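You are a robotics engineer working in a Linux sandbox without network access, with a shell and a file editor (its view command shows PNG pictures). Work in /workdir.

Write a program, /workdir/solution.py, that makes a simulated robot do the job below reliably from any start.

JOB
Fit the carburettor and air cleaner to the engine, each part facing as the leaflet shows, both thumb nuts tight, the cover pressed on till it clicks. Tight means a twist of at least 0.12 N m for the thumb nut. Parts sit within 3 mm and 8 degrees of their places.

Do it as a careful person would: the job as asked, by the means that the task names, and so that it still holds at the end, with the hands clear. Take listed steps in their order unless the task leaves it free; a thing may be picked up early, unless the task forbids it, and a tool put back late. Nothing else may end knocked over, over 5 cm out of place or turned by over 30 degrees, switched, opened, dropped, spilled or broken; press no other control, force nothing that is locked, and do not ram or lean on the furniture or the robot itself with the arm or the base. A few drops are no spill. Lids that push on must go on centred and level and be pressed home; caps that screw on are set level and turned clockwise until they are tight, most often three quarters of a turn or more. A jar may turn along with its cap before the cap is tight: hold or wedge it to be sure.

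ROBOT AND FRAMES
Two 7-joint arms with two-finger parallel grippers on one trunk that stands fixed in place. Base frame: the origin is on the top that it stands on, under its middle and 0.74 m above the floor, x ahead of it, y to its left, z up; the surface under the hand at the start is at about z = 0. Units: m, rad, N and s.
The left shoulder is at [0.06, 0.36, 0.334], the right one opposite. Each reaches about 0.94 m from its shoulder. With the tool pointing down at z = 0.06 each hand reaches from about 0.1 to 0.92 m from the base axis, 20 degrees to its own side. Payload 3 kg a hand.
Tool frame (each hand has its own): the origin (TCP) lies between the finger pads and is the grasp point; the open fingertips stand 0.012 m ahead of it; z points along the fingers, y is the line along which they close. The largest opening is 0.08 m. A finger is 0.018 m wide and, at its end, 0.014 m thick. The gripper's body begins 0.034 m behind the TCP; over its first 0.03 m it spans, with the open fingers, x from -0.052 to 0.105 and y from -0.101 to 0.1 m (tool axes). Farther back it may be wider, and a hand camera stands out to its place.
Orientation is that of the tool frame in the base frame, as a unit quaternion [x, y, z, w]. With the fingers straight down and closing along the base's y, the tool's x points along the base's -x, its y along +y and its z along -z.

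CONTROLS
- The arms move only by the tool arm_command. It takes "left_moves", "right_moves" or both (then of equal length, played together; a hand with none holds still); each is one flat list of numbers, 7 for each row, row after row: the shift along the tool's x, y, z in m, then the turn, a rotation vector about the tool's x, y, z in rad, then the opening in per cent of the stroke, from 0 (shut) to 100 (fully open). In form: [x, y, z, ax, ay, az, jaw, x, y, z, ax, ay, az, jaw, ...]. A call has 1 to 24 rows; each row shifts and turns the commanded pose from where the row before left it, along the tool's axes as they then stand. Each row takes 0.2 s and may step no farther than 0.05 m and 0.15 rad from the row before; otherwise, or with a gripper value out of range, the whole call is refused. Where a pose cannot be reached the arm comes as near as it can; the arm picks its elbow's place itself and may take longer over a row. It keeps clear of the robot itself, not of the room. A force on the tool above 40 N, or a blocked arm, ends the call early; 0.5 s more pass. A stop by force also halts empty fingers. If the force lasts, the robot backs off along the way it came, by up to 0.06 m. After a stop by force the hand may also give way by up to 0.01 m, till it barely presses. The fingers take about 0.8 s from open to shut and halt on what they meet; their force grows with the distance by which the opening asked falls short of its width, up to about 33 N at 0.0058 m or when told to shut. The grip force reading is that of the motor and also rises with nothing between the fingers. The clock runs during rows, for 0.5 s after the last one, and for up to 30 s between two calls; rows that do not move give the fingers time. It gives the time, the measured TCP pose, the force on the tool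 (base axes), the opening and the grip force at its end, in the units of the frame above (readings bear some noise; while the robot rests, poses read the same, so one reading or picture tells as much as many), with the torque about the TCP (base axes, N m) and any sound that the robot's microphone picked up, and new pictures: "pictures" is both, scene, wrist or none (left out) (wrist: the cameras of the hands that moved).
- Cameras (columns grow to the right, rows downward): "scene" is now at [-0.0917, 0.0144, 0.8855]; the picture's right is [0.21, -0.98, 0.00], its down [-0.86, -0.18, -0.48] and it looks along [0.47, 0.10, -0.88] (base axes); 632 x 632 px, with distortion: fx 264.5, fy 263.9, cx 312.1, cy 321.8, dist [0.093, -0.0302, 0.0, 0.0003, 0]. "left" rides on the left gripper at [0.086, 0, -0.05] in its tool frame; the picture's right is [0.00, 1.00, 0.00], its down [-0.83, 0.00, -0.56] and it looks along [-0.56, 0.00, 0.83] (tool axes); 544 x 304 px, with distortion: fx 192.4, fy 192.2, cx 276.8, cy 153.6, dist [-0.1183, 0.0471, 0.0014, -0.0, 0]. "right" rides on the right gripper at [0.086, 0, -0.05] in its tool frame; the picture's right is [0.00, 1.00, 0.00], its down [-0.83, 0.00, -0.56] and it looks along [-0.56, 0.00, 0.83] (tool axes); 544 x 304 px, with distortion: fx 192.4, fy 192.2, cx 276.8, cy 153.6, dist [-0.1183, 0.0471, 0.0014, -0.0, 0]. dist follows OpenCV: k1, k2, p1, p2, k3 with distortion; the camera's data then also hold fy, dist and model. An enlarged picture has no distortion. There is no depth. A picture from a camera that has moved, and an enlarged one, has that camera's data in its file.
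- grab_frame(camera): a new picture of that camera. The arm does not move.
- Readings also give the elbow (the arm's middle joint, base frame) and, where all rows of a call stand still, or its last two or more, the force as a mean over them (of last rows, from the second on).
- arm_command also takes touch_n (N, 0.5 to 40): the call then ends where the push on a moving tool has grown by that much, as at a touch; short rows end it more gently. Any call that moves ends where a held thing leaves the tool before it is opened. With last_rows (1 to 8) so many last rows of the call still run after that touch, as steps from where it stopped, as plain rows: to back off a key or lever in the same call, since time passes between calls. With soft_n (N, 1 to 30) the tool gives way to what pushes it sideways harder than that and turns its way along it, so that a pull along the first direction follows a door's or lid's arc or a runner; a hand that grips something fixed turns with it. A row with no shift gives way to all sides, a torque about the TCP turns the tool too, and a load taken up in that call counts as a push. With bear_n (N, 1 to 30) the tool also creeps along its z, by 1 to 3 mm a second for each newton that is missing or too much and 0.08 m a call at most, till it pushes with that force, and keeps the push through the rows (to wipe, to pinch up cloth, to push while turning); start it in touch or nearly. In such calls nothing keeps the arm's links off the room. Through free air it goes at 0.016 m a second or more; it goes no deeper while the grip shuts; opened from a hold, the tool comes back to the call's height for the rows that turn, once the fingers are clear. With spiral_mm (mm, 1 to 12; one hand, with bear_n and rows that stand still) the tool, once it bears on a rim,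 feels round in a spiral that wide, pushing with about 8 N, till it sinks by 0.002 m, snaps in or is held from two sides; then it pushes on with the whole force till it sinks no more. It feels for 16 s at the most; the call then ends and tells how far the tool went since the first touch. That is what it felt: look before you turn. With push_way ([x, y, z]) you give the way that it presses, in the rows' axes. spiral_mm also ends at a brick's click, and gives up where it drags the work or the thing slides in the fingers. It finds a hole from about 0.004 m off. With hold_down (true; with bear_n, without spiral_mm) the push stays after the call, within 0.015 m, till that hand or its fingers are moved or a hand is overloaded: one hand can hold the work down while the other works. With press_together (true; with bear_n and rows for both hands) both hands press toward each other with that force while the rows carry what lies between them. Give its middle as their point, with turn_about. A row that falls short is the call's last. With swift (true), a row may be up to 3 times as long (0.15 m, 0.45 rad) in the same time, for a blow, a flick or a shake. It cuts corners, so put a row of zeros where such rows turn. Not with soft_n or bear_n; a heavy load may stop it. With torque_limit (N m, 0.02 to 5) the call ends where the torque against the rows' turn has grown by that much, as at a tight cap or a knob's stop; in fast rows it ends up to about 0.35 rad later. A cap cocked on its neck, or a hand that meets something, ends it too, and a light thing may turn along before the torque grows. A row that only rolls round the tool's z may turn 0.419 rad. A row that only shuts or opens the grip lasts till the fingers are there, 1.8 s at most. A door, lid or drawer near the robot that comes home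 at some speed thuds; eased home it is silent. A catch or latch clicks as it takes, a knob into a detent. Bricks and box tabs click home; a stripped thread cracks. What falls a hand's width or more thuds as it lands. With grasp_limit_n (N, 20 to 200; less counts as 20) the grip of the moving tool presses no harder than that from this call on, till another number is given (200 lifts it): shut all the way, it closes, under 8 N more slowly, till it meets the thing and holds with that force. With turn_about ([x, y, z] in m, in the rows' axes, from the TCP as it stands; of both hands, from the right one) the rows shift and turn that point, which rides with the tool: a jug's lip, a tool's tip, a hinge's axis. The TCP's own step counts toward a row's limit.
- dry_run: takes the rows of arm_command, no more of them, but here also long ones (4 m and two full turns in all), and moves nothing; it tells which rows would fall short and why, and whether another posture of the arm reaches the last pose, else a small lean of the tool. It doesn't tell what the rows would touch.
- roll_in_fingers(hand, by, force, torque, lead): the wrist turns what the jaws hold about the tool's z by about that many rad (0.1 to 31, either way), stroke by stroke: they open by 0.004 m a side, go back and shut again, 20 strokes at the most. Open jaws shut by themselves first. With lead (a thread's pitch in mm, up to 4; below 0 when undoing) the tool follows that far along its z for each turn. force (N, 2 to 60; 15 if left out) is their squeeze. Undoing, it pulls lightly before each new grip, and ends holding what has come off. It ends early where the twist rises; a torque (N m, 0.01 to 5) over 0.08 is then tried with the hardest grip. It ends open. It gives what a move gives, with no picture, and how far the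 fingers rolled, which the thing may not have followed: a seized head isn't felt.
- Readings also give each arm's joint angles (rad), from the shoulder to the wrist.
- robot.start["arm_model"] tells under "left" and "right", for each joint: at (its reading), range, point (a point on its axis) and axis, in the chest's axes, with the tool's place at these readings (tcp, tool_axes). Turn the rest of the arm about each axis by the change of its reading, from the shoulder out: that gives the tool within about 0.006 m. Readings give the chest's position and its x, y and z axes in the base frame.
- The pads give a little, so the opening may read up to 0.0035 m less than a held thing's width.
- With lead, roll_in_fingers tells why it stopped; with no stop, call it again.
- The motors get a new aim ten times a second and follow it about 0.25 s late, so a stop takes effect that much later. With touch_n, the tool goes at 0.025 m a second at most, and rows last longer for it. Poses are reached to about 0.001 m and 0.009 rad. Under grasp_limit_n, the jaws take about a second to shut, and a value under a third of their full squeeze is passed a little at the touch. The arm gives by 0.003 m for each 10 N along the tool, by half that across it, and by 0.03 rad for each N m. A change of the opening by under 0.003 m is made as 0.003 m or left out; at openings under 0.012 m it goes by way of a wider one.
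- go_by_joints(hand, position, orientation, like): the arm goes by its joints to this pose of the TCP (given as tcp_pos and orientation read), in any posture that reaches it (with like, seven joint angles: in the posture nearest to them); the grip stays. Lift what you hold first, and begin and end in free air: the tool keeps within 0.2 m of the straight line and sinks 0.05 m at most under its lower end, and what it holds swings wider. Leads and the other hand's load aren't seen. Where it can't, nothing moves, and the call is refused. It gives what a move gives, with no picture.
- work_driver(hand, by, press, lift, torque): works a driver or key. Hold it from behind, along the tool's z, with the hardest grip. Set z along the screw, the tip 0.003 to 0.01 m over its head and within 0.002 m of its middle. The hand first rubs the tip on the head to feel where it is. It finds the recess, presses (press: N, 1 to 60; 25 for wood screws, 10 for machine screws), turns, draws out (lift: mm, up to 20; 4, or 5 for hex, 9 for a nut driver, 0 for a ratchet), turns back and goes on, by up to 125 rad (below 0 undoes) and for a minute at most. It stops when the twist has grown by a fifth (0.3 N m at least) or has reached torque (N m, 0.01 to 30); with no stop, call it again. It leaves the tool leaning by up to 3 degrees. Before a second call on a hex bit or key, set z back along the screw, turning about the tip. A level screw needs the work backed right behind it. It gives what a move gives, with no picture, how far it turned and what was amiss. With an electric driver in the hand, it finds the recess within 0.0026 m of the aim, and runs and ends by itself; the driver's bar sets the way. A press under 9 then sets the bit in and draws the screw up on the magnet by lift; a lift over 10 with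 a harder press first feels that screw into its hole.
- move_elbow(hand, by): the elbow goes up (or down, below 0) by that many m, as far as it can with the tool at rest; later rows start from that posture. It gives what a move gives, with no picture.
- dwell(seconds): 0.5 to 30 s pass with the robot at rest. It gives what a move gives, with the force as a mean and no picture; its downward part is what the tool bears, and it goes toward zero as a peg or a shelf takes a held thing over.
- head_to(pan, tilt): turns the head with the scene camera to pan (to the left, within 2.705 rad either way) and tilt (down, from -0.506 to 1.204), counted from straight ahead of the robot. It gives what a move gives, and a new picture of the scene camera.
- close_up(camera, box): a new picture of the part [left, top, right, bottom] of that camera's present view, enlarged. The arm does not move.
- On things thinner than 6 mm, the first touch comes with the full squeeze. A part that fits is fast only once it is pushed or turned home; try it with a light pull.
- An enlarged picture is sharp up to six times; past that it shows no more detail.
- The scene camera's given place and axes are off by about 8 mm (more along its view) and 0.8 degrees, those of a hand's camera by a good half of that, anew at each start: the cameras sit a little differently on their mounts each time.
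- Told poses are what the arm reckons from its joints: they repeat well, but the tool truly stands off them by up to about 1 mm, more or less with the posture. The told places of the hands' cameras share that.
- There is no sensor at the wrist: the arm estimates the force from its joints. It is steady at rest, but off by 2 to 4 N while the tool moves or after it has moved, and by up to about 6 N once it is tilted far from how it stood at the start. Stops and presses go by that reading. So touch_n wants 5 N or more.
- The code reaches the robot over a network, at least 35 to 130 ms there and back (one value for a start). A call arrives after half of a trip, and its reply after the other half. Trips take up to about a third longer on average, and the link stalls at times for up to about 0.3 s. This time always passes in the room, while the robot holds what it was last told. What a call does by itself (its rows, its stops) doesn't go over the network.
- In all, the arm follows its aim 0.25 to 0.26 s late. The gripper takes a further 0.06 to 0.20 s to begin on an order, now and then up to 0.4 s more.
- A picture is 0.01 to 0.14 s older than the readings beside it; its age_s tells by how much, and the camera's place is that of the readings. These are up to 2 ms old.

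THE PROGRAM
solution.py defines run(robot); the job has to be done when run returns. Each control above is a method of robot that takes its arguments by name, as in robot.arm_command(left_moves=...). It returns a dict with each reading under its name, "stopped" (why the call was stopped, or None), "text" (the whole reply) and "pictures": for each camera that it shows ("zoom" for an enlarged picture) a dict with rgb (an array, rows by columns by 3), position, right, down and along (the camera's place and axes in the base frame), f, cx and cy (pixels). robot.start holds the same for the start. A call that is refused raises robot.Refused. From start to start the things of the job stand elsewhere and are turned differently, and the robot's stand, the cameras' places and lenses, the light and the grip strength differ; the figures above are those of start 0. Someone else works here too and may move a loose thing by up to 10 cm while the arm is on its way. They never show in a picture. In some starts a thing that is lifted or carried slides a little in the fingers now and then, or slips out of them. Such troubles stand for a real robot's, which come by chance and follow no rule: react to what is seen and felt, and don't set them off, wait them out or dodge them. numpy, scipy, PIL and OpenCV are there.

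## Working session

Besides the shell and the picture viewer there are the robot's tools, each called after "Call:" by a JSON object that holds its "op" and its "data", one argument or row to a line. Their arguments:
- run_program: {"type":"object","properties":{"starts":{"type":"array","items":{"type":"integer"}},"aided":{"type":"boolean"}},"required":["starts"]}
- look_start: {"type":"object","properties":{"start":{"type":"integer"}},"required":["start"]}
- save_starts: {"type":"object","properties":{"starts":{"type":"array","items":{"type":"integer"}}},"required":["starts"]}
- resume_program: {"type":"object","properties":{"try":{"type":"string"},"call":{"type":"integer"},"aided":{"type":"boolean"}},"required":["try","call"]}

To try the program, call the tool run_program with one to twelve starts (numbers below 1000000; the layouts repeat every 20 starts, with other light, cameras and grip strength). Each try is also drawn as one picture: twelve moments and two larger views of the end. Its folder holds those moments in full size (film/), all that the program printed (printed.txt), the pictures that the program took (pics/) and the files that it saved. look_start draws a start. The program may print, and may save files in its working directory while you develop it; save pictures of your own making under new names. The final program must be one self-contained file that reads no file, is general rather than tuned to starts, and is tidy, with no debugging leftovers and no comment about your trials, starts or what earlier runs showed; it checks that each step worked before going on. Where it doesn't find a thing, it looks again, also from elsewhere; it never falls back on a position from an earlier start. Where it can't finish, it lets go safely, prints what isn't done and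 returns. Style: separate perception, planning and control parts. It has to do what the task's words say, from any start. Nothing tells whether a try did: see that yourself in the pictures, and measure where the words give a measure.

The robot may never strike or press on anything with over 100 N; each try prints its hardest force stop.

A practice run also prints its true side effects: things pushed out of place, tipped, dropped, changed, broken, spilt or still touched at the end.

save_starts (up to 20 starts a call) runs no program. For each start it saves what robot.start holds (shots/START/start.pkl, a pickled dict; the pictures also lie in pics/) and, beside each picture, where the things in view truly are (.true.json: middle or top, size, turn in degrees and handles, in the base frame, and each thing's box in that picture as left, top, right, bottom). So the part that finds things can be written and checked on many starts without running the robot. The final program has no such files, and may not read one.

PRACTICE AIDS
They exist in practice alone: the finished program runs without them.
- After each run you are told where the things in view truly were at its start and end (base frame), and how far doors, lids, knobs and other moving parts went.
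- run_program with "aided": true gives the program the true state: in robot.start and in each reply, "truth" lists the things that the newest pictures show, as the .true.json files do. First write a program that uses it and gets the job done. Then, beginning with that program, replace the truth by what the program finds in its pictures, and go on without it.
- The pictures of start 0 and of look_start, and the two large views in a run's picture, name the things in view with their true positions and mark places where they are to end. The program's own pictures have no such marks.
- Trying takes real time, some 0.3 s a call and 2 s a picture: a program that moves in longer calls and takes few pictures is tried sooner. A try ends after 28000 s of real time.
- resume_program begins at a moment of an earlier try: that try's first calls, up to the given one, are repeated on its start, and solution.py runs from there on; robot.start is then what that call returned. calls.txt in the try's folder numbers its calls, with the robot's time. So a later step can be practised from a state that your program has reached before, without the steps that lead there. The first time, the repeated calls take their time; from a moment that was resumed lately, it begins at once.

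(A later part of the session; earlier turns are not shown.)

```bash
cd /workdir && cat src/e_control.py src/f_job.py
```

```text
# =============================================================================
# Control
# =============================================================================

ROW_TIME, ROWS_PER_CALL = 0.2, 24
ROW_TURN, ROW_ROLL = 0.13, 0.415            # rad in a row, and in a row that only rolls
FAST, STEADY, SLOW, CREEP = 0.2, 0.1, 0.025, 0.012      # m/s
TOUCH, NUDGE, PRESS = 7.0, 11.0, 38.0                   # N


class Setback(Exception):
    """Something did not go as planned; the step may be tried again."""


class Hand:
    """One arm with its gripper and its camera."""

    def __init__(self, robot, side):
        self.robot, self.side = robot, side
        self.lens = robot.start['pictures'][side]
        self.mount, self.cast = CAMERA_MOUNT, np.zeros(3, np.float32)
        self.jaws = STROKE
        self.clicked = self.dropped = False
        self.note(robot.start)

    def note(self, reply, aim=None):
        """Takes in a reply. Rows go on from the aim, about which the measured pose scatters."""
        self.pose = frame(reply[self.side + '_tcp_pos'],
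                          Rotation.from_quat(reply[self.side + '_orientation']).as_matrix())
        self.opening = reply[self.side + '_gripper_width']
        self.joints = np.array(reply[self.side + '_joint angles'])
        self.stopped = reply['stopped']
        self.clicked |= any(line.startswith('heard') and ('snap' in line or 'click' in line)
                            for line in reply['text'].splitlines())
        self.dropped |= 'left the tool' in (self.stopped or '')
        self.aim = self.pose if aim is None or self.stopped or 'out of reach' in reply['text'] else aim

    def play(self, rows, **options):
        """Plays rows of shift, turn and opening. Returns whether all of them ran."""
        for first in range(0, len(rows), ROWS_PER_CALL):
            call, aim = np.array(rows[first:first + ROWS_PER_CALL], float), self.aim
            for row in call:
                aim = aim @ shift(*row[:3]) @ turn(*row[3:6])
            call[:, 6] *= 100 / STROKE
            self.note(self.robot.arm_command(**{self.side + '_moves': call.ravel().tolist()}, **options), aim)
            if self.stopped:
                return False
        return True

    def rows(self, stops, speed):
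        """Rows along straight lines through the stops."""
        rows, here = [], self.aim
        for stop in stops:
            step = step_between(here, stop)
            count = max(np.linalg.norm(step[:3]) / (speed * ROW_TIME), np.linalg.norm(step[3:]) / ROW_TURN)
            count = int(np.ceil(count - 1e-6))
            for _ in range(count):
                axes = here[:3, :3].T
                rows.append([*(axes @ step[:3] / count), *(axes @ step[3:] / count), self.jaws])
                here = nudged(here, step / count)
        return rows

    def arrive(self, target):
        if self.stopped:
            raise Setback(self.stopped.split(';')[0])
        if not is_near(self.pose, target, 4 * MM, 2 * DEG):
            self.aim = self.pose
            raise Setback('the arm fell short')
        self.aim = between(self.aim, self.pose, 0.25)

    def glide(self, *stops, speed=STEADY):
        self.play(self.rows(stops, speed))
        self.arrive(stops[-1])

    def feel(self, target, force=TOUCH, speed=SLOW):
        """Moves slowly toward the target till the tool touches something."""
        self.play(self.rows([target], speed), touch_n=force)

    def can_follow(self, stops):
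        rows = np.array(self.rows(stops, FAST)[:ROWS_PER_CALL])
        rows[:, 6] *= 100 / STROKE
        reply = self.robot.dry_run(**{self.side + '_moves': rows.ravel().tolist()})
        return 'every row is in reach' in reply['text']

    def travel(self, target, joints):
        """Goes by the joints through free air. Returns whether the robot would."""
        for like in (joints, self.joints):
            try:
                reply = self.robot.go_by_joints(
                    hand=self.side, position=target[:3, 3].tolist(), like=like.tolist(),
                    orientation=Rotation.from_matrix(target[:3, :3]).as_quat().tolist())
            except self.robot.Refused:
                continue
            self.note(reply, target)
            self.arrive(target)
            return True
        return False

    def open(self, opening):
        self.jaws = min(opening, STROKE)
        self.rest()

    def rest(self):
        self.play([[0] * 6 + [self.jaws]] * 2)

    def shut(self, force):
        self.jaws = 0.0
        self.play([[0] * 7] * 2, grasp_limit_n=force)

    def roll_rows(self, angle, opening):
        count = int(np.ceil(abs(angle) / ROW_ROLL))
        return [[0] * 5 + [angle / count, opening]] * count

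    def roll(self, angle):
        if not self.play(self.roll_rows(angle, self.jaws)):
            raise Setback('the fingers met something as they turned')

    def stroke(self, angle, push):
        """Grips hard, leans on what it holds and turns it; then lets go and winds back."""
        opening = self.jaws
        rows = [[0] * 7, [0, 0, push, 0, 0, 0, 0], *self.roll_rows(angle, 0),
                [0] * 6 + [opening], [0, 0, -push, 0, 0, 0, opening], *self.roll_rows(-angle, opening)]
        if not self.play(rows, grasp_limit_n=200):
            raise Setback('a stroke was stopped')

    def look(self, points=None, margin=0.0):
        """A view that takes in the points and a margin round them; without points, all there is."""
        size = np.array(self.lens['rgb'].shape[1::-1])
        low, high = np.zeros(2), size
        if points is not None:
            local = apply(inverse(self.pose @ self.mount), np.atleast_2d(points))
            local[:, 2] = np.maximum(local[:, 2], 0.03)
            corners = np.vstack([local + (x * margin, y * margin, 0) for x in (-1, 1) for y in (-1, 1)])
            corners[:, :2] = np.clip(corners[:, :2] / corners[:, 2:], -1.6, 1.6) * corners[:, 2:]
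            matrix = np.array([[self.lens['f'], 0, self.lens['cx']], [0, self.lens['f'], self.lens['cy']], [0, 0, 1]])
            pixels = cv2.projectPoints(corners, np.zeros(3), np.zeros(3), matrix, np.array(self.lens['dist']))[0][:, 0]
            half = np.clip(np.ptp(pixels, axis=0) / 2, size / 12, size / 2)
            middle = np.clip((pixels.min(0) + pixels.max(0)) / 2, half, size - half)
            low, high = middle - half, middle + half
        reply = self.robot.close_up(camera=self.side, box=[int(edge) for edge in (*low, *high)])
        return View(reply['pictures']['zoom'], self.pose, self.opening, self.mount, self.cast)


# =============================================================================
# The job
# =============================================================================

ATTEMPTS = 12
# Where the hands look over the bench from: ahead of the robot, and aside from the engine.
OVERVIEWS = ((0.365, -0.24), (0.365, 0.24), (0.33, 0.05), (0.33, -0.05), (0.33, 0.42), (0.33, -0.42),
             (0.45, -0.15), (0.45, 0.15))
STROKE_TURN, STROKES = 10 * ROW_ROLL, 18
# Where else to try a part that lands on a rim: along the camera's line of sight, then across it.
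PROBES = np.array([(0, 0), (-1.3, 0), (1.3, 0), (0, -1.3), (0, 1.3), (-2.6, 0), (2.6, 0)]) * MM


class GiveUp(Exception):
    """The job cannot be finished."""


@dataclass
class Load:
    """The part in the working hand."""
    part: Part
    grip: Grip
    hold: np.ndarray        # the tool's pose in the part's frame
    tries: int = 0          # how often it has been offered to the engine


class Job:
    def __init__(self, robot):
        self.scene = Scene()
        self.planner = Planner(robot.start, self.scene)
        self.hands = {side: Hand(robot, side) for side in SIDES}
        self.hand = self.hands['right']     # the one at work
        self.way_out = []                   # poses that lead it back up to free air
        self.load = None
        self.calibrated, self.parked, self.done = set(), set(), []

    def run(self):
        self.persist('engine', self.survey)
        for step in LEAFLET:
            self.fit(step)
            self.done.append(step)

    def fit(self, step):
        self.persist(step.shape.name, partial(self.attempt, step))

    def persist(self, name, task):
        """Does the task, and after a setback takes stock and does it again."""
        for attempt in range(ATTEMPTS):
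            try:
                if attempt:
                    self.recover()
                return task()
            except Setback as setback:
                print(f'{name}: {setback}')
        raise GiveUp(f'too many setbacks with the {name}')

    def recover(self):
        """Finds out whether the part is still in the hand, and lifts the hand clear."""
        if self.load:
            self.hand.rest()
            if not self.is_gripping(self.load.grip):
                self.load.part.pose, self.load = None, None
        if not self.load and self.hand.jaws == 0:
            self.hand.open(self.hand.opening + 8 * MM)
        self.withdraw()

    def stand_down(self):
        """Puts down what is in the hand, on the board or else where it is, and lifts the hand clear."""
        for measure in (self.recover, self.set_down, self.let_go, self.withdraw):
            try:
                measure()
            except (Setback, GiveUp, self.hand.robot.Refused) as why:
                print(f'While clearing the hand: {why}.')

    def let_go(self):
        """Lowers the load straight down till it touches something, and leaves it there."""
        if self.load:
            self.way_out = [self.hand.aim]
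            self.hand.feel(shift(z=-self.hand.aim[2, 3]) @ self.hand.aim)
            self.hand.open(self.load.grip.release)
            self.load = None

    # ---- getting about ------------------------------------------------------

    def withdraw(self):
        way = [pose for pose in self.way_out if pose[2, 3] > self.hand.pose[2, 3]]
        for stops, speed in ((way[:1], STEADY), (way[1:], FAST)):
            if stops:
                self.hand.glide(*stops, speed=speed)
        self.way_out = []

    def go(self, hand, pose):
        joints = self.planner.chains[hand.side].posture(pose)
        return joints is not None and hand.travel(pose, joints)

    def park(self, side):
        if side not in self.parked:
            self.go(self.hands[side], shift(0.3, 0.66 * SIDES[side], 0.38) @ pointing_down(0.9 * SIDES[side]))
            self.parked.add(side)

    def take_turn(self, side):
        """Puts one hand to work, with the other out of its way."""
        self.withdraw()
        self.park(next(other for other in SIDES if other != side))
        self.parked.discard(side)
        self.hand = self.hands[side]
        if side not in self.calibrated and self.scene.engine is not None:
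            self.calibrate()
        return self.hand

    # ---- looking ------------------------------------------------------------

    def overview(self, side, x, y):
        """The whole picture of a hand's camera from high over a place on the bench, or None."""
        hand = self.take_turn(side)
        return hand.look() if self.go(hand, shift(x, y, 0.42) @ pointing_down(0, 0.35)) else None

    def look_at(self, shape, pose, margin):
        return self.hand.look(apply(pose, shape.hull), margin)

    def screens(self):
        """What may hide the engine from the camera, apart from the fingers."""
        return [(self.load.part.shape.solids, self.hand.pose @ inverse(self.load.hold))] if self.load else []

    def survey(self):
        self.find_engine()
        self.calibrate()
        self.scene.bench = self.scene.engine

    def find_engine(self):
        scene, shape = self.scene, self.scene.assembly()
        for side, y in (('right', -0.1), ('left', 0.1), ('right', -0.3), ('left', 0.3)):
            view = self.overview(side, 0.365, y)
            for spot in colour_spots(view, 'blue', 0.11, 0.02)[:2] if view else ():
                spot[2] = FLANGE_Z
                if not self.go(self.hand, self.planner.viewpoint(side, spot, 0.34)):
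                    continue
                sighting = identify(shape, self.hand.look(spot, 0.07 + shape.radius), spot, 0.07)
                if sighting.sure:
                    scene.move_engine(face_engine(self.hand.look(spot, 0.18), levelled(sighting.pose, FLANGE_Z)))
                    return
        raise GiveUp('the engine is not to be seen')

    def calibrate(self):
        """Finds how the camera sits on the hand, from views of the flange from several sides."""
        hand, engine, shape = self.hand, self.scene.engine, self.scene.assembly()
        target = engine[:3, 3] + (0, 0, STUD_HEIGHT * MM / 2)
        views, flanges = [], []
        for distance, yaw, pitch, angle in ((0.34, 0, 0.35, 12), (0.21, -75, 0, 38), (0.22, 0, -0.1, 32),
                                            (0.21, 105, 0, 38), (0.24, 20, 0.3, 52), (0.26, -40, 0.1, 30),
                                            (0.26, 60, 0.1, 30)):
            if len(views) == 5:
                break
            if self.go(hand, self.planner.viewpoint(hand.side, target, distance, yaw * DEG, pitch, angle * DEG)):
                view = self.look_at(shape, engine, 0.025)
                sighting = match(shape, view, [engine @ turn(z=a) for a in (-0.06, 0, 0.06)], 0.03, UPRIGHT)
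                if sighting.sure:
                    views.append(view)
                    flanges.append(sighting.pose)
        if len(views) < 3:
            raise GiveUp(f'the {hand.side} camera does not make out the flange')
        hand.mount, flange = find_mount(shape, views, flanges)
        self.scene.move_engine(nearest_twin(ENGINE, levelled(flange, FLANGE_Z), engine))
        self.calibrated.add(hand.side)

    def search(self):
        """Looks over the bench from one place after another, and then on and against the things
        that stand there, till all parts are found."""
        scene = self.scene
        for on_top, (x, y) in product((False, True), OVERVIEWS):
            missing = [part for part in scene.parts if part.pose is None]
            if not missing:
                return
            view = self.overview('left' if y > 0 else 'right', x, scene.bench[1, 3] + y)
            if view:
                view.balance(scene.bench)
                self.hand.cast = view.cast
                for part in sorted(missing, key=lambda part: -part.shape.radius):
                    self.seek(part, self.planner.haunts(part.shape, view, on_top))

    def seek(self, part, spots):
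        """Zooms in on the spots till one of them is the part."""
        shape, scene = part.shape, self.scene
        kin = [other for other in scene.stack() + scene.loose() if other.shape is shape]
        slack, merit = 0.008 + shape.radius / 2, 0.0
        for spot in spots:
            view = self.hand.look(spot, shape.radius + slack)
            sighting = identify(shape, view, spot, slack)
            middle = apply(sighting.pose, shape.middle[None])
            known = any(np.linalg.norm(other.middle - middle) < shape.radius for other in kin)
            if sighting.sure and sighting.merit > merit and not known and not view.hides(middle):
                part.pose, merit = lift_onto_bench(shape, view, sighting.pose, scene.bench), sighting.merit
            if merit > 0.95:
                return

    def sight_engine(self):
        """Measures again where the engine stands."""
        shape, engine = self.scene.assembly(), self.scene.engine
        sighting = match(shape, self.look_at(shape, engine, 0.008), [engine], 0.008, STANDING, self.screens())
        if sighting.support < 0.6:
            self.set_down()
            self.find_engine()
            raise Setback('the engine was not where it had been')
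        trust = 0.4 if is_near(sighting.pose, engine, 1.5 * MM, 2 * DEG) else 1.0
        self.scene.move_engine(levelled(between(engine, sighting.pose, trust), FLANGE_Z))

    def sight_load(self):
        """Measures how the part sits in the fingers."""
        load, shape = self.load, self.load.part.shape
        pose = self.hand.pose @ inverse(load.hold)
        view = self.look_at(shape, pose, 0.008)
        swung = [self.hand.pose @ turn(y=angle * DEG) @ inverse(load.hold) for angle in (0, -8, 8, -18, 18, -32, 32)]
        sighting = match(shape, view, swung[:1], 0.004)
        if sighting.support < 0.8:
            sighting = better(sighting, match(shape, view, swung, 0.012), 0.1)
        if not sighting.sure:
            load.tries += 1
            raise Setback('it is not in the fingers as it should be')
        seen = nearest_twin(shape, end_for_end(shape, view, sighting.pose), pose)
        if is_near(seen, pose, 1.2 * MM, 2.5 * DEG):
            seen = refine(shape, [view], pose, CLAMPED).pose
        load.hold = inverse(seen) @ self.hand.pose
        if not is_near(seen, pose, 6 * MM, 8 * DEG):
            raise Setback('it has shifted in the fingers')

    def sight_seated(self, part):
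        """The pose of a part on the engine, or None if it is not seen there."""
        shape, seat = part.shape, self.scene.seat(part.step)
        screens = [(self.scene.assembly(part).solids, self.scene.engine)]
        guesses = [shift(z=rise * MM) @ seat for rise in (0, 6, 12, 20, 30, 40, 50)]
        for yaw in (None, -50, 50):
            if yaw is None or self.go(self.hand, self.planner.viewpoint(
                    self.hand.side, part.middle, 0.17 + shape.radius, yaw * DEG, 0, 40 * DEG)):
                view = self.hand.look(apply(np.array(guesses)[[0, 2]], shape.hull).reshape(-1, 3), 0.008)
                sighting = better(*(refine(shape, [view], guess, SLIDING, screens) for guess in guesses[:2]), 0.03)
                if sighting.support < 0.8:
                    sighting = better(sighting, match(shape, view, guesses, 0.004, SLIDING, screens), 0.03)
                if sighting.sure and sighting.colour > 0.15:
                    return sighting.pose
        return None

    # ---- the steps ----------------------------------------------------------

    def attempt(self, step):
        if self.load and self.load.part.shape is not step.shape:
            self.set_down()
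        if not self.load:
            self.search()
        spare = [part for part in self.scene.parts if part.shape is step.shape and part.step in (None, step)]
        part = self.load.part if self.load else min(spare, key=lambda part: (not part.step, part.pose is None))
        if not part.step:
            if not self.load:
                self.fetch(part, step)
            self.insert(step)
        pose = self.sight_seated(part)
        if pose is None:
            part.step = part.pose = None
            raise Setback('it is not on the engine')
        if step.shape is NUT:
            self.tighten(part, pose)
        elif not is_near(pose, self.scene.seat(step), 2.5 * MM, 6 * DEG) or not self.has_caught(part):
            self.push_home(part)

    def has_caught(self, part):
        return part.shape is not COVER or self.hand.clicked

    def fetch(self, part, step):
        """Picks the part up for the engine. Where it lies too awkwardly, lays it or a neighbour out afresh."""
        if part.pose is None:
            raise GiveUp(f'the {part.shape.name} is not to be found')
        if self.take(part, self.planner.to_engine(step)):
            return
        for moved in (part, *self.scene.neighbours(part)):
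            if any(self.take(moved, errand) for errand in self.planner.to_board(moved)):
                self.set_down()
                self.inspect(moved)
                raise Setback(f'the {moved.shape.name} had to be laid out afresh')
        self.inspect(part)
        raise Setback('there is no way to take hold of it')

    def take(self, part, errand):
        """Picks the part up in a way that suits the errand. Returns whether there is one."""
        for fetch in self.planner.transfers(part, errand):
            if self.approach(part, fetch):
                self.pick(part, fetch)
                return True
        return False

    def inspect(self, part):
        """Takes a close look at a loose part."""
        hand = self.take_turn('left' if part.pose[1, 3] > self.scene.bench[1, 3] else 'right')
        pose, part.pose = part.pose, None
        for pitch in (0.1, 0.35, 0.6):
            if self.go(hand, self.planner.viewpoint(hand.side, pose[:3, 3], 0.33, 0, pitch)):
                view = self.look_at(part.shape, pose, 0.02)
                sighting = track(part.shape, view, pose, 0.015)
                if sighting.sure:
                    part.pose = lift_onto_bench(part.shape, view, sighting.pose, self.scene.bench)
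                return

    def approach(self, part, fetch):
        """Takes the hand to the top of the way down. Returns whether the arm can go all of it."""
        hand = self.take_turn(fetch.side)
        grasp = part.pose @ fetch.hold
        return hand.travel(fetch.gate, fetch.joints) and hand.can_follow(
            [grasp @ shift(z=-HOVER), grasp @ shift(z=5 * MM)])

    def pick(self, part, fetch):
        hand, shape, grip, planned, views = self.hand, part.shape, fetch.grip, part.pose, []
        hand.jaws, hand.clicked, hand.dropped = grip.opening, False, False
        part.misses.append(planned @ fetch.hold)
        for back, move in ((HOVER, partial(hand.glide, speed=FAST)), (NEAR, partial(self.descend, force=NUDGE))):
            self.way_out.insert(0, hand.aim)
            move(part.pose @ fetch.hold @ shift(z=-back))
            views.append(self.look_at(shape, part.pose, 0.015))
            sighting = track(shape, views[-1], part.pose, 0.012)
            if not sighting.sure:
                part.pose = None
                raise Setback('it is no longer where it was')
            if len(views) > 1:
                joint = better(*(refine(shape, views, pose) for pose in (sighting.pose, part.pose)))
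                sighting = better(settle(shape, views, joint), sighting, 0.15)
            part.pose = nearest_twin(shape, lift_onto_bench(shape, views[-1], sighting.pose, self.scene.bench), planned)
            clear = self.planner.clear_hold(part, grip, fetch.ideal)
            if not clear or not is_near(part.pose, planned, 0.015, 12 * DEG):
                raise Setback('it lies otherwise than it seemed')
        grasp = part.pose @ clear[0]
        hand.glide(grasp @ shift(z=-0.8 * NEAR), speed=SLOW)
        self.descend(grasp, beyond=5 * MM * grip.bottoms)
        # The fingers centre the part between them.
        hold = inverse(part.pose) @ hand.pose @ shift(y=(inverse(hand.pose) @ grasp)[1, 3])
        hand.shut(shape.squeeze)
        if not self.is_gripping(grip):
            raise Setback('the fingers did not close on it')
        self.load, part.misses = Load(part, grip, hold), []
        self.way_out.insert(0, shift(z=12 * MM) @ hand.aim)
        self.withdraw()

    def descend(self, target, force=TOUCH, beyond=0.0):
        """Feels the empty hand down to the target. A touch on the way puts the loose parts in doubt."""
        self.hand.feel(target @ shift(z=beyond), force)
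        if (inverse(target) @ self.hand.pose)[2, 3] > -2.5 * MM:
            return
        if not self.hand.stopped:
            raise Setback('the arm fell short')
        for part in self.scene.loose():
            part.pose = None
        raise Setback('the fingers touched something on the way down')

    def is_gripping(self, grip):
        return not self.hand.dropped and -5 < self.hand.opening / MM - grip.width < 2.5

    def deliver(self, errand):
        """Takes the load to the top of the way down to its goal. Returns that way, or None."""
        hand, load = self.hand, self.load
        delivery = self.planner.delivery(hand.side, load.part, load.grip, load.hold, errand)
        if delivery and hand.travel(delivery.gate, delivery.joints) and hand.can_follow(
                [shift(z=delivery.drop) @ delivery.goal @ load.hold]):
            return delivery
        return None

    def set_down(self):
        """Puts the load on a free spot of the board."""
        hand, load = self.hand, self.load
        if not load:
            return
        self.withdraw()
        delivery = next(filter(None, map(self.deliver, self.planner.to_board(load.part))), None)
        if not delivery:
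            raise GiveUp(f'there is no room to put the {load.part.shape.name} down')
        tool = shift(z=delivery.drop) @ delivery.goal @ load.hold
        self.way_out = [tool @ shift(z=-HOVER), delivery.gate]
        hand.glide(shift(z=HOVER) @ tool, shift(z=NEAR) @ tool)
        hand.feel(shift(z=-3 * MM) @ tool)
        hand.open(load.grip.release)
        load.part.pose, self.load = delivery.goal, None
        self.withdraw()

    def insert(self, step):
        hand, scene, load = self.hand, self.scene, self.load
        part = load.part
        delivery = load.tries < 2 and self.deliver(self.planner.to_engine(step))
        if not delivery:
            self.set_down()
            raise Setback('it needs a fresh grip')
        self.sight_load()
        self.sight_engine()
        goal = nearest_twin(part.shape, scene.seat(step), delivery.goal)
        entry = shift(z=scene.top() + ENTRY - goal[2, 3]) @ goal
        self.way_out = [shift(z=rise) @ entry @ load.hold for rise in (0.03, GATE)]
        hand.glide(self.way_out[0], shift(z=0.004) @ entry @ load.hold)
        load.tries += 1
        if not self.lower(step, goal, entry[2, 3], delivery.drop):
            raise Setback('it does not find its place')
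        if part.shape is COVER:
            hand.feel(shift(z=-0.025) @ hand.aim, PRESS, CREEP)
        hand.open(load.grip.release)
        self.load, part.step, part.pose = None, step, scene.seat(step)
        self.withdraw()

    def lower(self, step, goal, height, drop):
        """Lowers the load from a height, a little aside after each miss. Returns whether it went on."""
        hand, load, shape = self.hand, self.load, step.shape
        guided = FLANGE_Z + step.guided * MM
        for probe in PROBES:
            self.sight_load()
            aside = frame(turn(z=heading(hand.pose))[:3, :2] @ probe) @ goal
            above = shift(z=height - goal[2, 3]) @ aside @ load.hold
            hand.glide(above, speed=SLOW)
            bottom = goal[2, 3] + drop - (0 if drop else 3 * MM)
            for level, speed in ((max(height - 0.014, bottom), CREEP), (bottom, SLOW)):
                hand.feel(shift(z=level - height) @ above, NUDGE, speed)
                if hand.stopped:
                    break
            level = (hand.pose @ inverse(load.hold) @ frame(shape.middle))[2, 3] - shape.height / 2
            if not hand.stopped or level < guided or not self.is_gripping(load.grip):
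                return True
            height = min(height, level + ENTRY)
            hand.glide(shift(z=height - level) @ hand.aim, speed=SLOW)
        return False

    def push_home(self, part):
        """Pushes a part on the engine down with the shut fingers, and feels whether it is seated."""
        hand, way = self.hand, self.planner.push(self.hand.side, part)
        if not way or not hand.travel(way.gate, way.joints):
            raise Setback('it is out of reach for a push')
        hand.open(0.0)
        above = shift(z=way.gate[2, 3] - way.goal[2, 3]) @ way.goal
        self.way_out = [above]
        hand.glide(above)
        hand.feel(shift(z=-0.02) @ way.goal, PRESS if part.shape is COVER else NUDGE)
        if hand.pose[2, 3] > way.goal[2, 3] + 1 * MM or not self.has_caught(part):
            raise Setback('it will not go home')
        self.withdraw()

    def tighten(self, part, nut):
        hand, chain = self.hand, self.planner.chains[self.hand.side]
        seat = self.scene.seat(part.step)
        reach = seat[:2, 3] - chain.shoulder[:2]
        tool = frame(seat[:3, 3] + (0, 0, NUT.height + 2 * MM)) @ pointing_down(np.arctan2(reach[1], reach[0]))
        gate = shift(z=0.07) @ tool
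        if not self.go(hand, gate):
            raise Setback('the nut is out of reach')
        hand.jaws = NUT.grips[0].release + 2 * MM
        self.way_out = [gate]
        hand.glide(shift(z=0.025) @ tool)
        nut = match(NUT, self.look_at(NUT, nut, 0.008), [levelled(nut, nut[2, 3])], 0.003, LEVEL).pose
        tool[:2, 3] = (nut[:2, 3] + seat[:2, 3]) / 2
        hand.glide(shift(z=0.022) @ tool, speed=SLOW)
        self.descend(tool)
        middle = (chain.low[6] + chain.high[6]) / 2
        hand.roll((middle - hand.joints[6]) * chain.roll_sense - STROKE_TURN / 2)
        sighting = match(NUT, self.look_at(NUT, nut, 0.008), [nut], 0.004, HEIGHT_KNOWN)
        heights = []
        while sighting.sure and len(heights) < STROKES:
            hand.stroke(STROKE_TURN, 1.0 * MM)
            sighting = refine(NUT, [self.look_at(NUT, sighting.pose, 0.008)], sighting.pose, SCREWING)
            heights.append(sighting.pose[2, 3] - seat[2, 3])
            # The fingers twist it as hard as they can once they have slid round it for two strokes.
            if sighting.sure and len(heights) > 2 and heights[-3] - heights[-1] < 0.6 * MM and heights[-1] < 2.5 * MM:
                return self.withdraw()
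        raise Setback('it is not seen to run down')


def run(robot):
    job = Job(robot)
    try:
        job.run()
    except (GiveUp, Setback, robot.Refused) as why:
        job.stand_down()
        left = ', '.join(step.shape.name for step in LEAFLET[len(job.done):])
        print(f'Stopped: {why}. Not fitted: {left}.')
    else:
        print('The carburettor and the air cleaner are fitted.')
```

```bash
cd /workdir && cat src/c_perception.py
```

```text
# =============================================================================
# Perception
# =============================================================================

class View:
    """An undistorted picture of a hand camera, with the hand's state when it was taken."""

    def __init__(self, picture, tool, opening, mount, cast):
        self.rgb = picture['rgb']
        self.focal, self.centre = picture['f'], np.array([picture['cx'], picture['cy']])
        self.size = np.array(self.rgb.shape[1::-1])
        self.tool, self.mount, self.cast = tool, mount, cast
        self.gripper = ([block(*box) for box in (*finger_boxes(opening), HOUSING)], tool)
        self.tone = cv2.GaussianBlur(tone_of(self.rgb), (0, 0), 0.9)
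        self.shares = None

    @property
    def camera(self):
        return self.tool @ self.mount

    def project(self, points):
        """Pixels of points that are given in the camera's frame."""
        return points[..., :2] / np.maximum(points[..., 2:], 0.01) * self.focal + self.centre

    def pixels(self, points):
        return self.project(apply(inverse(self.camera), np.atleast_2d(points)))

    def inside(self, pixels, border=2):
        return np.all((pixels > border) & (pixels < self.size - 1 - border), axis=-1)

    def pixel_size(self, point):
        return apply(inverse(self.camera), np.atleast_2d(point))[0, 2] / self.focal

    def hides(self, point):
        """Whether the gripper stands between the camera and the point."""
        point = apply(inverse(self.tool), np.atleast_2d(point))
        sight = self.mount[:3, 3] - point
        return runs_into(self.gripper[0], point, sight / np.linalg.norm(sight), 3 * MM, 20)[0]

    def colour_share(self, colour):
        """For each pixel, how surely it has this colour of the palette rather than another."""
        if self.shares is None:
            self.shares = colour_shares(self.tone - self.cast)
        return self.shares[colour]

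    def balance(self, bench):
        """Takes the camera's colour cast from the wood of the board."""
        pixels = self.pixels(apply(bench, BOARD_TOP))
        cast = np.median(sample(self.tone, pixels[self.inside(pixels)]), 0) - tone_of(PALETTE['wood'][0])
        self.cast, self.shares = cast - cast.mean(), None


def tone_of(rgb):
    return np.log(np.asarray(rgb, np.float32) + 25)


def sample(image, pixels):
    pixels = np.asarray(pixels, np.float32)
    flat = pixels.reshape(len(pixels), -1, 2)
    values = cv2.remap(image, flat, None, cv2.INTER_LINEAR, borderMode=cv2.BORDER_REPLICATE)
    return values.reshape(pixels.shape[:-1] + image.shape[2:])


def colour_shares(tone):
    """Softly sorts the pixels into the palette, by hue far more than by brightness."""
    axes = np.array([[12, -12, 0], [4.5, 4.5, -9], [0.9, 0.9, 0.9]], np.float32).T
    names, shades = zip(*((name, shade) for name in PALETTE for shade in PALETTE[name]))
    shades = tone_of(shades) @ axes
    score = (tone.reshape(-1, 3) @ axes) @ shades.T - 0.5 * (shades ** 2).sum(1)
    score = np.exp(np.maximum(score - score.max(1, keepdims=True), -30))
    score /= score.sum(1, keepdims=True)
    return {name: score[:, np.array(names) == name].sum(1).reshape(tone.shape[:2]) for name in PALETTE}


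def visible_edges(shape, pose, view, screens=(), thorough=True):
    """The shape's edges and the limbs of its shafts, as far as the camera can see them.

    Screens are other bodies that may hide it, each as its solids and its pose.
    """
    eye = (inverse(pose) @ view.camera)[:3, 3]
    edges = [shape.edges]
    for x, radius, low, high in np.reshape(shape.shafts, (-1, 4)) * MM:
        spread = np.arccos(min(radius / np.hypot(eye[0] - x, eye[1]), 1))
        for angle in np.arctan2(eye[1], eye[0] - x) + np.array([spread, -spread]):
            edges += [(x + radius * np.cos(angle), radius * np.sin(angle), z, 0, 0, 1, 0)
                      for z in np.arange(low, high, 2 * MM)]
    edges = np.vstack(edges)
    sight = eye - edges[:, :3]
    sight /= np.linalg.norm(sight, axis=1, keepdims=True)
    seen = ~runs_into(shape.solids, edges[:, :3], sight, -0.25 * MM, 20 if thorough else 3)
    seen &= (np.abs((sight * edges[:, 3:6]).sum(1)) < 0.96) & (edges[:, 6] * sight[:, 2] >= 0)
    edges, sight = edges[seen], sight[seen]
    # Where the side of a sheet shows, its outline is the edge of the far face.
    edges[:, 2] -= edges[:, 6] * (edges[:, 4] * sight[:, 0] > edges[:, 3] * sight[:, 1])
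    for solids, place in (view.gripper, *screens) if thorough else ():
        relative = inverse(place) @ pose
        clear = ~runs_into(solids, apply(relative, edges[:, :3]), sight @ relative[:3, :3].T, 0.4 * MM, 14)
        edges, sight = edges[clear], sight[clear]
    return edges


def project_edges(view, relative, edges):
    """Pixels and image normals of edges, for a pose relative to the camera."""
    pixels = view.project(apply(relative, edges[:, :3]))
    along = view.project(apply(relative, edges[:, :3] + 0.1 * MM * edges[:, 3:6])) - pixels
    along /= np.linalg.norm(along, axis=1, keepdims=True) + 1e-12
    return pixels, along[:, ::-1] * [1, -1]


def nearest_edges(view, pixels, normals, reach):
    """How far along each normal the picture has a clear edge, and whether it has one."""
    offsets = np.arange(-np.ceil(reach) - 2, np.ceil(reach) + 2.1, 0.5)
    spots = pixels[:, None] + offsets[:, None] * normals[:, None]
    sideways = normals[:, None, ::-1] * [1.5, -1.5]
    profile = sum(sample(view.tone, spots + k * sideways) for k in (-1, 0, 1)) / 3
    slope = np.linalg.norm(profile[:, 3:] - profile[:, :-3], axis=2) / 1.5
    before, here, after = slope[:, :-2], slope[:, 1:-1], slope[:, 2:]
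    offsets = offsets[1:-4] + 0.75
    peak = (here >= before) & (here > after) & (here > 0.022)
    merit = peak * here / (here + 0.08) * np.exp(-0.5 * (offsets / (0.6 * reach)) ** 2)
    best = (np.arange(len(pixels)), merit.argmax(1))
    bend = np.minimum(before[best] - 2 * here[best] + after[best], -1e-9)
    offset = offsets[best[1]] + np.clip(0.25 * (before[best] - after[best]) / bend, -0.25, 0.25)
    return offset, peak[best] & view.inside(pixels + offset[:, None] * normals)


@dataclass
class Sighting:
    shape: Shape
    pose: np.ndarray
    support: float = 0.0    # share of the edges that the views bear out
    colour: float = 0.0     # share of the part's surface that has its colour

    @property
    def merit(self):
        return self.support + 0.3 * self.colour

    @property
    def sure(self):
        return self.support > self.shape.proof and self.merit > 0.75


def better(first, second, margin=0.0):
    return second if second.merit > first.merit + margin else first


FREE = np.array([5 * MM, 5 * MM, 5 * MM, 0.15, 0.15, 0.15])
LEVEL = np.array([5 * MM, 5 * MM, 2 * MM, 1e-4, 1e-4, 0.15])
UPRIGHT = np.array([8 * MM, 8 * MM, 8 * MM, 0.012, 0.012, 0.1])
PINNED = np.array([0.5 * MM, 0.5 * MM, 0.5 * MM, 0.004, 0.004, 0.004])
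STANDING = np.array([5 * MM, 5 * MM, 0.3 * MM, 1e-4, 1e-4, 0.1])
SLIDING = np.array([0.7 * MM, 0.7 * MM, 5 * MM, 0.05, 0.05, 0.03])
CLAMPED = np.array([0.25 * MM, 0.25 * MM, 0.4 * MM, 0.01, 0.01, 0.01])
HEIGHT_KNOWN = np.array([3 * MM, 3 * MM, 0.3 * MM, 1e-4, 1e-4, 1e-4])
SCREWING = np.array([0.1 * MM, 0.1 * MM, 2 * MM, 1e-4, 1e-4, 1e-4])
REACHES = np.array([2.5, 2, 1.4, 1, 0.7, 0.7]) * MM
VIEW_WORTH = 40             # the edges in a view err together, so they count as this many at most


def edge_errors(view, edges, poses, reach):
    """Offsets of the picture's edges from those of poses[0], their rates toward the other
    poses, and the share that agrees. The unit is what an edge can be trusted to."""
    relative = inverse(view.camera) @ poses
    pixel = max(apply(relative[0], edges[:, :3])[:, 2].mean() / view.focal, 0.05 * MM)
    grain = max(1.0, 0.35 * MM / pixel)
    pixels, normals = project_edges(view, relative[0], edges)
    offset, found = nearest_edges(view, pixels, normals, max(reach / pixel, 1.5))
    rates = ((view.project(apply(relative[1:], edges[:, :3])) - pixels) * normals).sum(2).T
    agreeing = (found & (np.abs(offset) < 1.3 * grain)).sum()
    return (offset[found] / grain, rates[found] / grain,
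            agreeing / max(view.inside(pixels).sum(), 0.6 * len(pixels)))


def colour_agreement(shape, view, pose):
    shares = [sample(view.colour_share(colour), view.pixels(apply(pose, points))).mean()
              for colour, points in shape.colours]
    return float(np.mean(shares))


def refine(shape, views, guess, spread=FREE, screens=()):
    """The pose, expected within spread of the guess, that fits the edges in the views best."""
    centred, x = guess @ frame(shape.middle), np.zeros(6)
    probes = np.vstack([np.zeros(6), np.eye(6) * 1e-5])
    seen = [(view, visible_edges(shape, guess, view, screens)) for view in views]
    if any(len(edges) < 12 for _, edges in seen):
        return Sighting(shape, guess)
    for reach in REACHES:
        poses = np.array([nudged(centred, x + probe) for probe in probes]) @ frame(-shape.middle)
        errors, rates, supports = zip(*(edge_errors(*entry, poses, reach) for entry in seen))
        errors, rates, step = np.concatenate(errors), np.vstack(rates) * 1e5, np.zeros(6)
        worth = min(1.0, VIEW_WORTH * len(views) / max(len(errors), 1))
        for width in np.geomspace(max(reach / (0.5 * MM), 1.0), 0.7, 4):
            weighted = worth * rates.T / (1 + ((errors - rates @ step) / width) ** 2)
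            step = np.linalg.solve(weighted @ rates + np.diag(spread ** -2),
                                   weighted @ errors - x * spread ** -2)
        x = x + step
    pose = nudged(centred, x) @ frame(-shape.middle)
    return Sighting(shape, pose, min(supports), colour_agreement(shape, views[-1], pose))


def solve_mount(views, flanges):
    """The camera's true mount and the flange's pose, from where each view alone put the flange."""
    points = ENGINE.edges[::6, :3]
    first = levelled(flanges[0], FLANGE_Z)
    seen = [view.project(apply(inverse(view.camera) @ nearest_twin(ENGINE, flange, first), points))
            for view, flange in zip(views, flanges)]
    sizes = [view.pixel_size(first[:3, 3]) for view in views]
    spread = np.array([8 * MM] * 3 + [0.02] * 3 + [0.03, 0.03, 0.5 * MM, 0.002, 0.002, 0.1])

    def errors(x):
        mount, flange = nudged(CAMERA_MOUNT, x[:6]), nudged(first, x[6:])
        return [(view.project(apply(inverse(view.tool @ mount) @ flange, points)) - pixels) * size
                for view, pixels, size in zip(views, seen, sizes)]

    x = least_squares(lambda x: np.r_[np.ravel(errors(x)) / (0.8 * MM), x / spread],
                      np.zeros(12), x_scale=spread).x
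    return nudged(CAMERA_MOUNT, x[:6]), nudged(first, x[6:])


def find_mount(shape, views, flanges):
    """Solves for the mount, each time after fitting the views afresh from the last result."""
    for _ in range(2):
        mount, flange = solve_mount(views, flanges)
        for view in views:
            view.mount = mount
        flanges = [refine(shape, [view], flange, PINNED).pose for view in views]
    return solve_mount(views, flanges)


def match(shape, view, guesses, slack, spread=FREE, screens=(), tries=3):
    """Slides each guess over the picture by up to slack, and refines the likeliest ones."""
    pixel = view.pixel_size(apply(guesses[0], shape.middle[None]))
    scale = min(1.0, pixel / (min(1.1 * MM, shape.radius / 14)))
    span = int(np.ceil(slack / pixel * scale))
    small = cv2.resize(view.tone, None, fx=scale, fy=scale, interpolation=cv2.INTER_AREA)
    across, down = (cv2.Sobel(small, cv2.CV_32F, k, 1 - k, scale=0.125) for k in (1, 0))
    bearing = np.dstack([(across ** 2 - down ** 2).sum(2), 2 * (across * down).sum(2)])
    bearing /= (across ** 2 + down ** 2).sum(2)[..., None] + 0.06 ** 2
    bearing = np.pad(cv2.GaussianBlur(bearing, (0, 0), 0.8), [(span, span), (span, span), (0, 0)])
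    windows = sliding_window_view(bearing, (2 * span + 1, 2 * span + 1), (0, 1))
    camera, ranked = view.camera, []
    for guess in guesses:
        edges = visible_edges(shape, guess, view, screens, thorough=len(guesses) < 10)[::2]
        relative = inverse(camera) @ guess
        pixels, normals = project_edges(view, relative, edges)
        shown = view.inside(pixels, 1 / scale)
        if shown.sum() < 8:
            continue
        u, v = np.round((pixels[shown] + 0.5) * scale - 0.5).astype(int).T
        nx, ny = normals[shown].T
        wanted = np.c_[nx ** 2 - ny ** 2, 2 * nx * ny].astype(np.float32)
        score = np.tensordot(wanted, windows[v, u], 2) / np.sqrt(len(edges))
        row, column = np.unravel_index(score.argmax(), score.shape)
        slide = camera[:3, :2] @ (np.array([column, row]) - span) * pixel / scale
        ranked.append((score.max(), frame(slide) @ guess))
    ranked.sort(key=lambda entry: -entry[0])
    found = [refine(shape, [view], pose, spread, screens) for _, pose in ranked[:tries]]
    return max(found, key=lambda sighting: sighting.merit, default=Sighting(shape, guesses[0]))


WORK_AREA = np.array([[0.11, -0.8], [0.6, 0.8]])


def colour_spots(view, colour, radius, height, wall=1.0):
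    """Points at a height where the view shows a disc or ring of the colour, the clearest first."""
    camera, cell = view.camera, max(radius / 8, 1.5 * MM)
    corners = np.array([[0, 0], [1, 0], [0, 1], [1, 1]]) * view.size
    rays = np.c_[(corners - view.centre) / view.focal, np.ones(4)] @ camera[:3, :3].T
    ground = camera[:2, 3] + rays[:, :2] * (camera[2, 3] - height) / np.maximum(-rays[:, 2:], 0.3)
    low, high = np.maximum(ground.min(0), WORK_AREA[0]), np.minimum(ground.max(0), WORK_AREA[1])
    if np.any(high - low < 2 * cell):
        return []
    grid = np.stack(np.meshgrid(*map(np.arange, low, high, (cell, cell)), [height], indexing='ij'), -1)[:, :, 0]
    pixels = view.pixels(grid)
    patch = sample(view.colour_share(colour), pixels) * view.inside(pixels).astype(np.float32)
    size = radius / cell
    offsets = np.arange(-int(1.7 * size), int(1.7 * size) + 1)
    distance = np.hypot(*np.meshgrid(offsets, offsets))
    disc, rim = distance <= size, (distance > 1.2 * size) & (distance <= 1.7 * size)
    ring = disc & (distance >= size - wall / cell)
    response = cv2.filter2D(patch, -1, ring / ring.sum() - rim / rim.sum(), borderType=cv2.BORDER_CONSTANT)
    peaks = (response == cv2.dilate(response, disc.astype(np.uint8))) & (response > 0.06)
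    return list(grid[peaks][np.argsort(-response[peaks])])


def likely_spots(view, shape, level):
    """Where the view shows something of the shape's colour and size, if it lies at this level."""
    spots = colour_spots(view, shape.colours[0][0], shape.radius + 1 * MM,
                         level + max(shape.height / 2, 8 * MM), shape.solids[0][7] + 8 * MM)
    return [spot for spot in spots if abs(spot[1] - view.camera[1, 3]) < 0.33 and not view.hides(spot)]


def postures(shape, middle):
    """The ways in which the shape may lie with its middle at a point."""
    yaws = np.arange(0, 2 * np.pi / shape.fold, 12 * DEG) if shape.fold else [0.0]
    turns = [turn(z=yaw) for yaw in yaws]
    yaws = yaws if shape.fold else np.arange(0, np.pi, 15 * DEG)
    turns += [turn(z=yaw) @ rest for rest in shape.rests for yaw in yaws]
    return [frame(middle) @ turned @ frame(-shape.middle) for turned in turns]


def leanings(shape, pose):
    """The shape, about as it is seen, leaning every way."""
    centred = frame(apply(pose, shape.middle[None])[0])
    return [centred @ turn(angle * np.cos(way), angle * np.sin(way)) @ turn(z=heading(pose)) @ frame(-shape.middle)
            for angle in (0.15, 0.3, 0.5) for way in np.arange(8) * np.pi / 4]


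def knurling_lead(view, pose):
    """How much more ribbed the nut looks near its top than near its foot, as a logarithm."""
    eye = (inverse(pose) @ view.camera)[:3, 3]
    angles = np.arctan2(eye[1], eye[0]) + np.arange(-50, 51, 2) * DEG
    points = np.array([[(8 * np.cos(angle), 8 * np.sin(angle), z) for angle in angles] for z in np.ravel(NUT_BANDS)])
    bands = sample(view.tone, view.pixels(apply(pose, points * MM))).reshape(2, -1, len(angles), 3).mean((1, 3))
    foot, top = np.abs(bands[:, 4:] + bands[:, :-4] - 2 * bands[:, 2:-2]).mean(1) + 1e-3
    return np.log(top / foot)


def end_for_end(shape, view, pose):
    """The pose, turned over if it is that of a nut whose knurling shows at the other end."""
    return pose @ shape.turned_over if shape is NUT and knurling_lead(view, pose) < -0.2 else pose


def settle(shape, views, sighting, screens=()):
    """Tries the sighting level, facing the other way and turned over, and keeps what fits best."""
    if shape.fold == 1:
        same, other = (refine(shape, views, sighting.pose @ turn(z=angle), screens=screens) for angle in (0, np.pi))
        sighting = better(same, other, 0.02)
    sighting = replace(sighting, pose=end_for_end(shape, views[-1], sighting.pose))
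    if abs(sighting.pose[2, 2]) > np.cos(12 * DEG):
        middle = apply(sighting.pose, shape.middle[None])[0]
        way_up = UPSIDE_DOWN if sighting.pose[2, 2] < 0 else np.eye(4)
        flat = frame(middle) @ turn(z=heading(sighting.pose)) @ way_up @ frame(-shape.middle)
        flat = refine(shape, views, flat, LEVEL, screens)
        if flat.support > sighting.support - 0.03:
            return flat
    return sighting


def identify(shape, view, middle, slack, screens=()):
    """Looks for the shape, lying any way, near a point."""
    sighting = match(shape, view, postures(shape, middle), slack, screens=screens, tries=4)
    if shape.radius > 20 * MM and sighting.support < 0.95 and sighting.colour > 0.3:
        sighting = better(sighting, match(shape, view, leanings(shape, sighting.pose), slack / 2, screens=screens))
    if shape.fold and sighting.support < 0.95:
        spun = [sighting.pose @ turn(z=yaw) for yaw in np.arange(0, 2 * np.pi / shape.fold, 4 * DEG)]
        sighting = better(sighting, match(shape, view, spun, 4 * MM, screens=screens))
    return settle(shape, [view], sighting, screens)


def track(shape, view, pose, slack, screens=()):
    """Looks for the shape near a pose, and failing that lying any way around there."""
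    sighting = settle(shape, [view], match(shape, view, [pose], slack, screens=screens), screens)
    if sighting.support < 0.85:
        other = identify(shape, view, apply(pose, shape.middle[None])[0], 2 * slack, screens)
        sighting = better(sighting, other, 0.02)
    return replace(sighting, pose=nearest_twin(shape, sighting.pose, pose))


def lift_onto_bench(shape, view, pose, bench):
    """The pose drawn toward the camera till the part is no longer sunk in the bench."""
    sight = view.camera[:3, 3] - pose[:3, 3]
    sunk = -clearance(BENCH, apply(inverse(bench) @ pose, shape.hull)).min()
    return frame(sight / sight[2] * max(sunk, 0)) @ pose


def face_engine(view, flange):
    """The flange's pose with x toward the spark plug, where the stand lies bare."""
    poses = [flange @ twin for twin in twins(ENGINE)]
    return max(poses, key=lambda pose: sample(view.colour_share('blue'),
                                              view.pixels(apply(pose, BARE_STAND))).mean())
```

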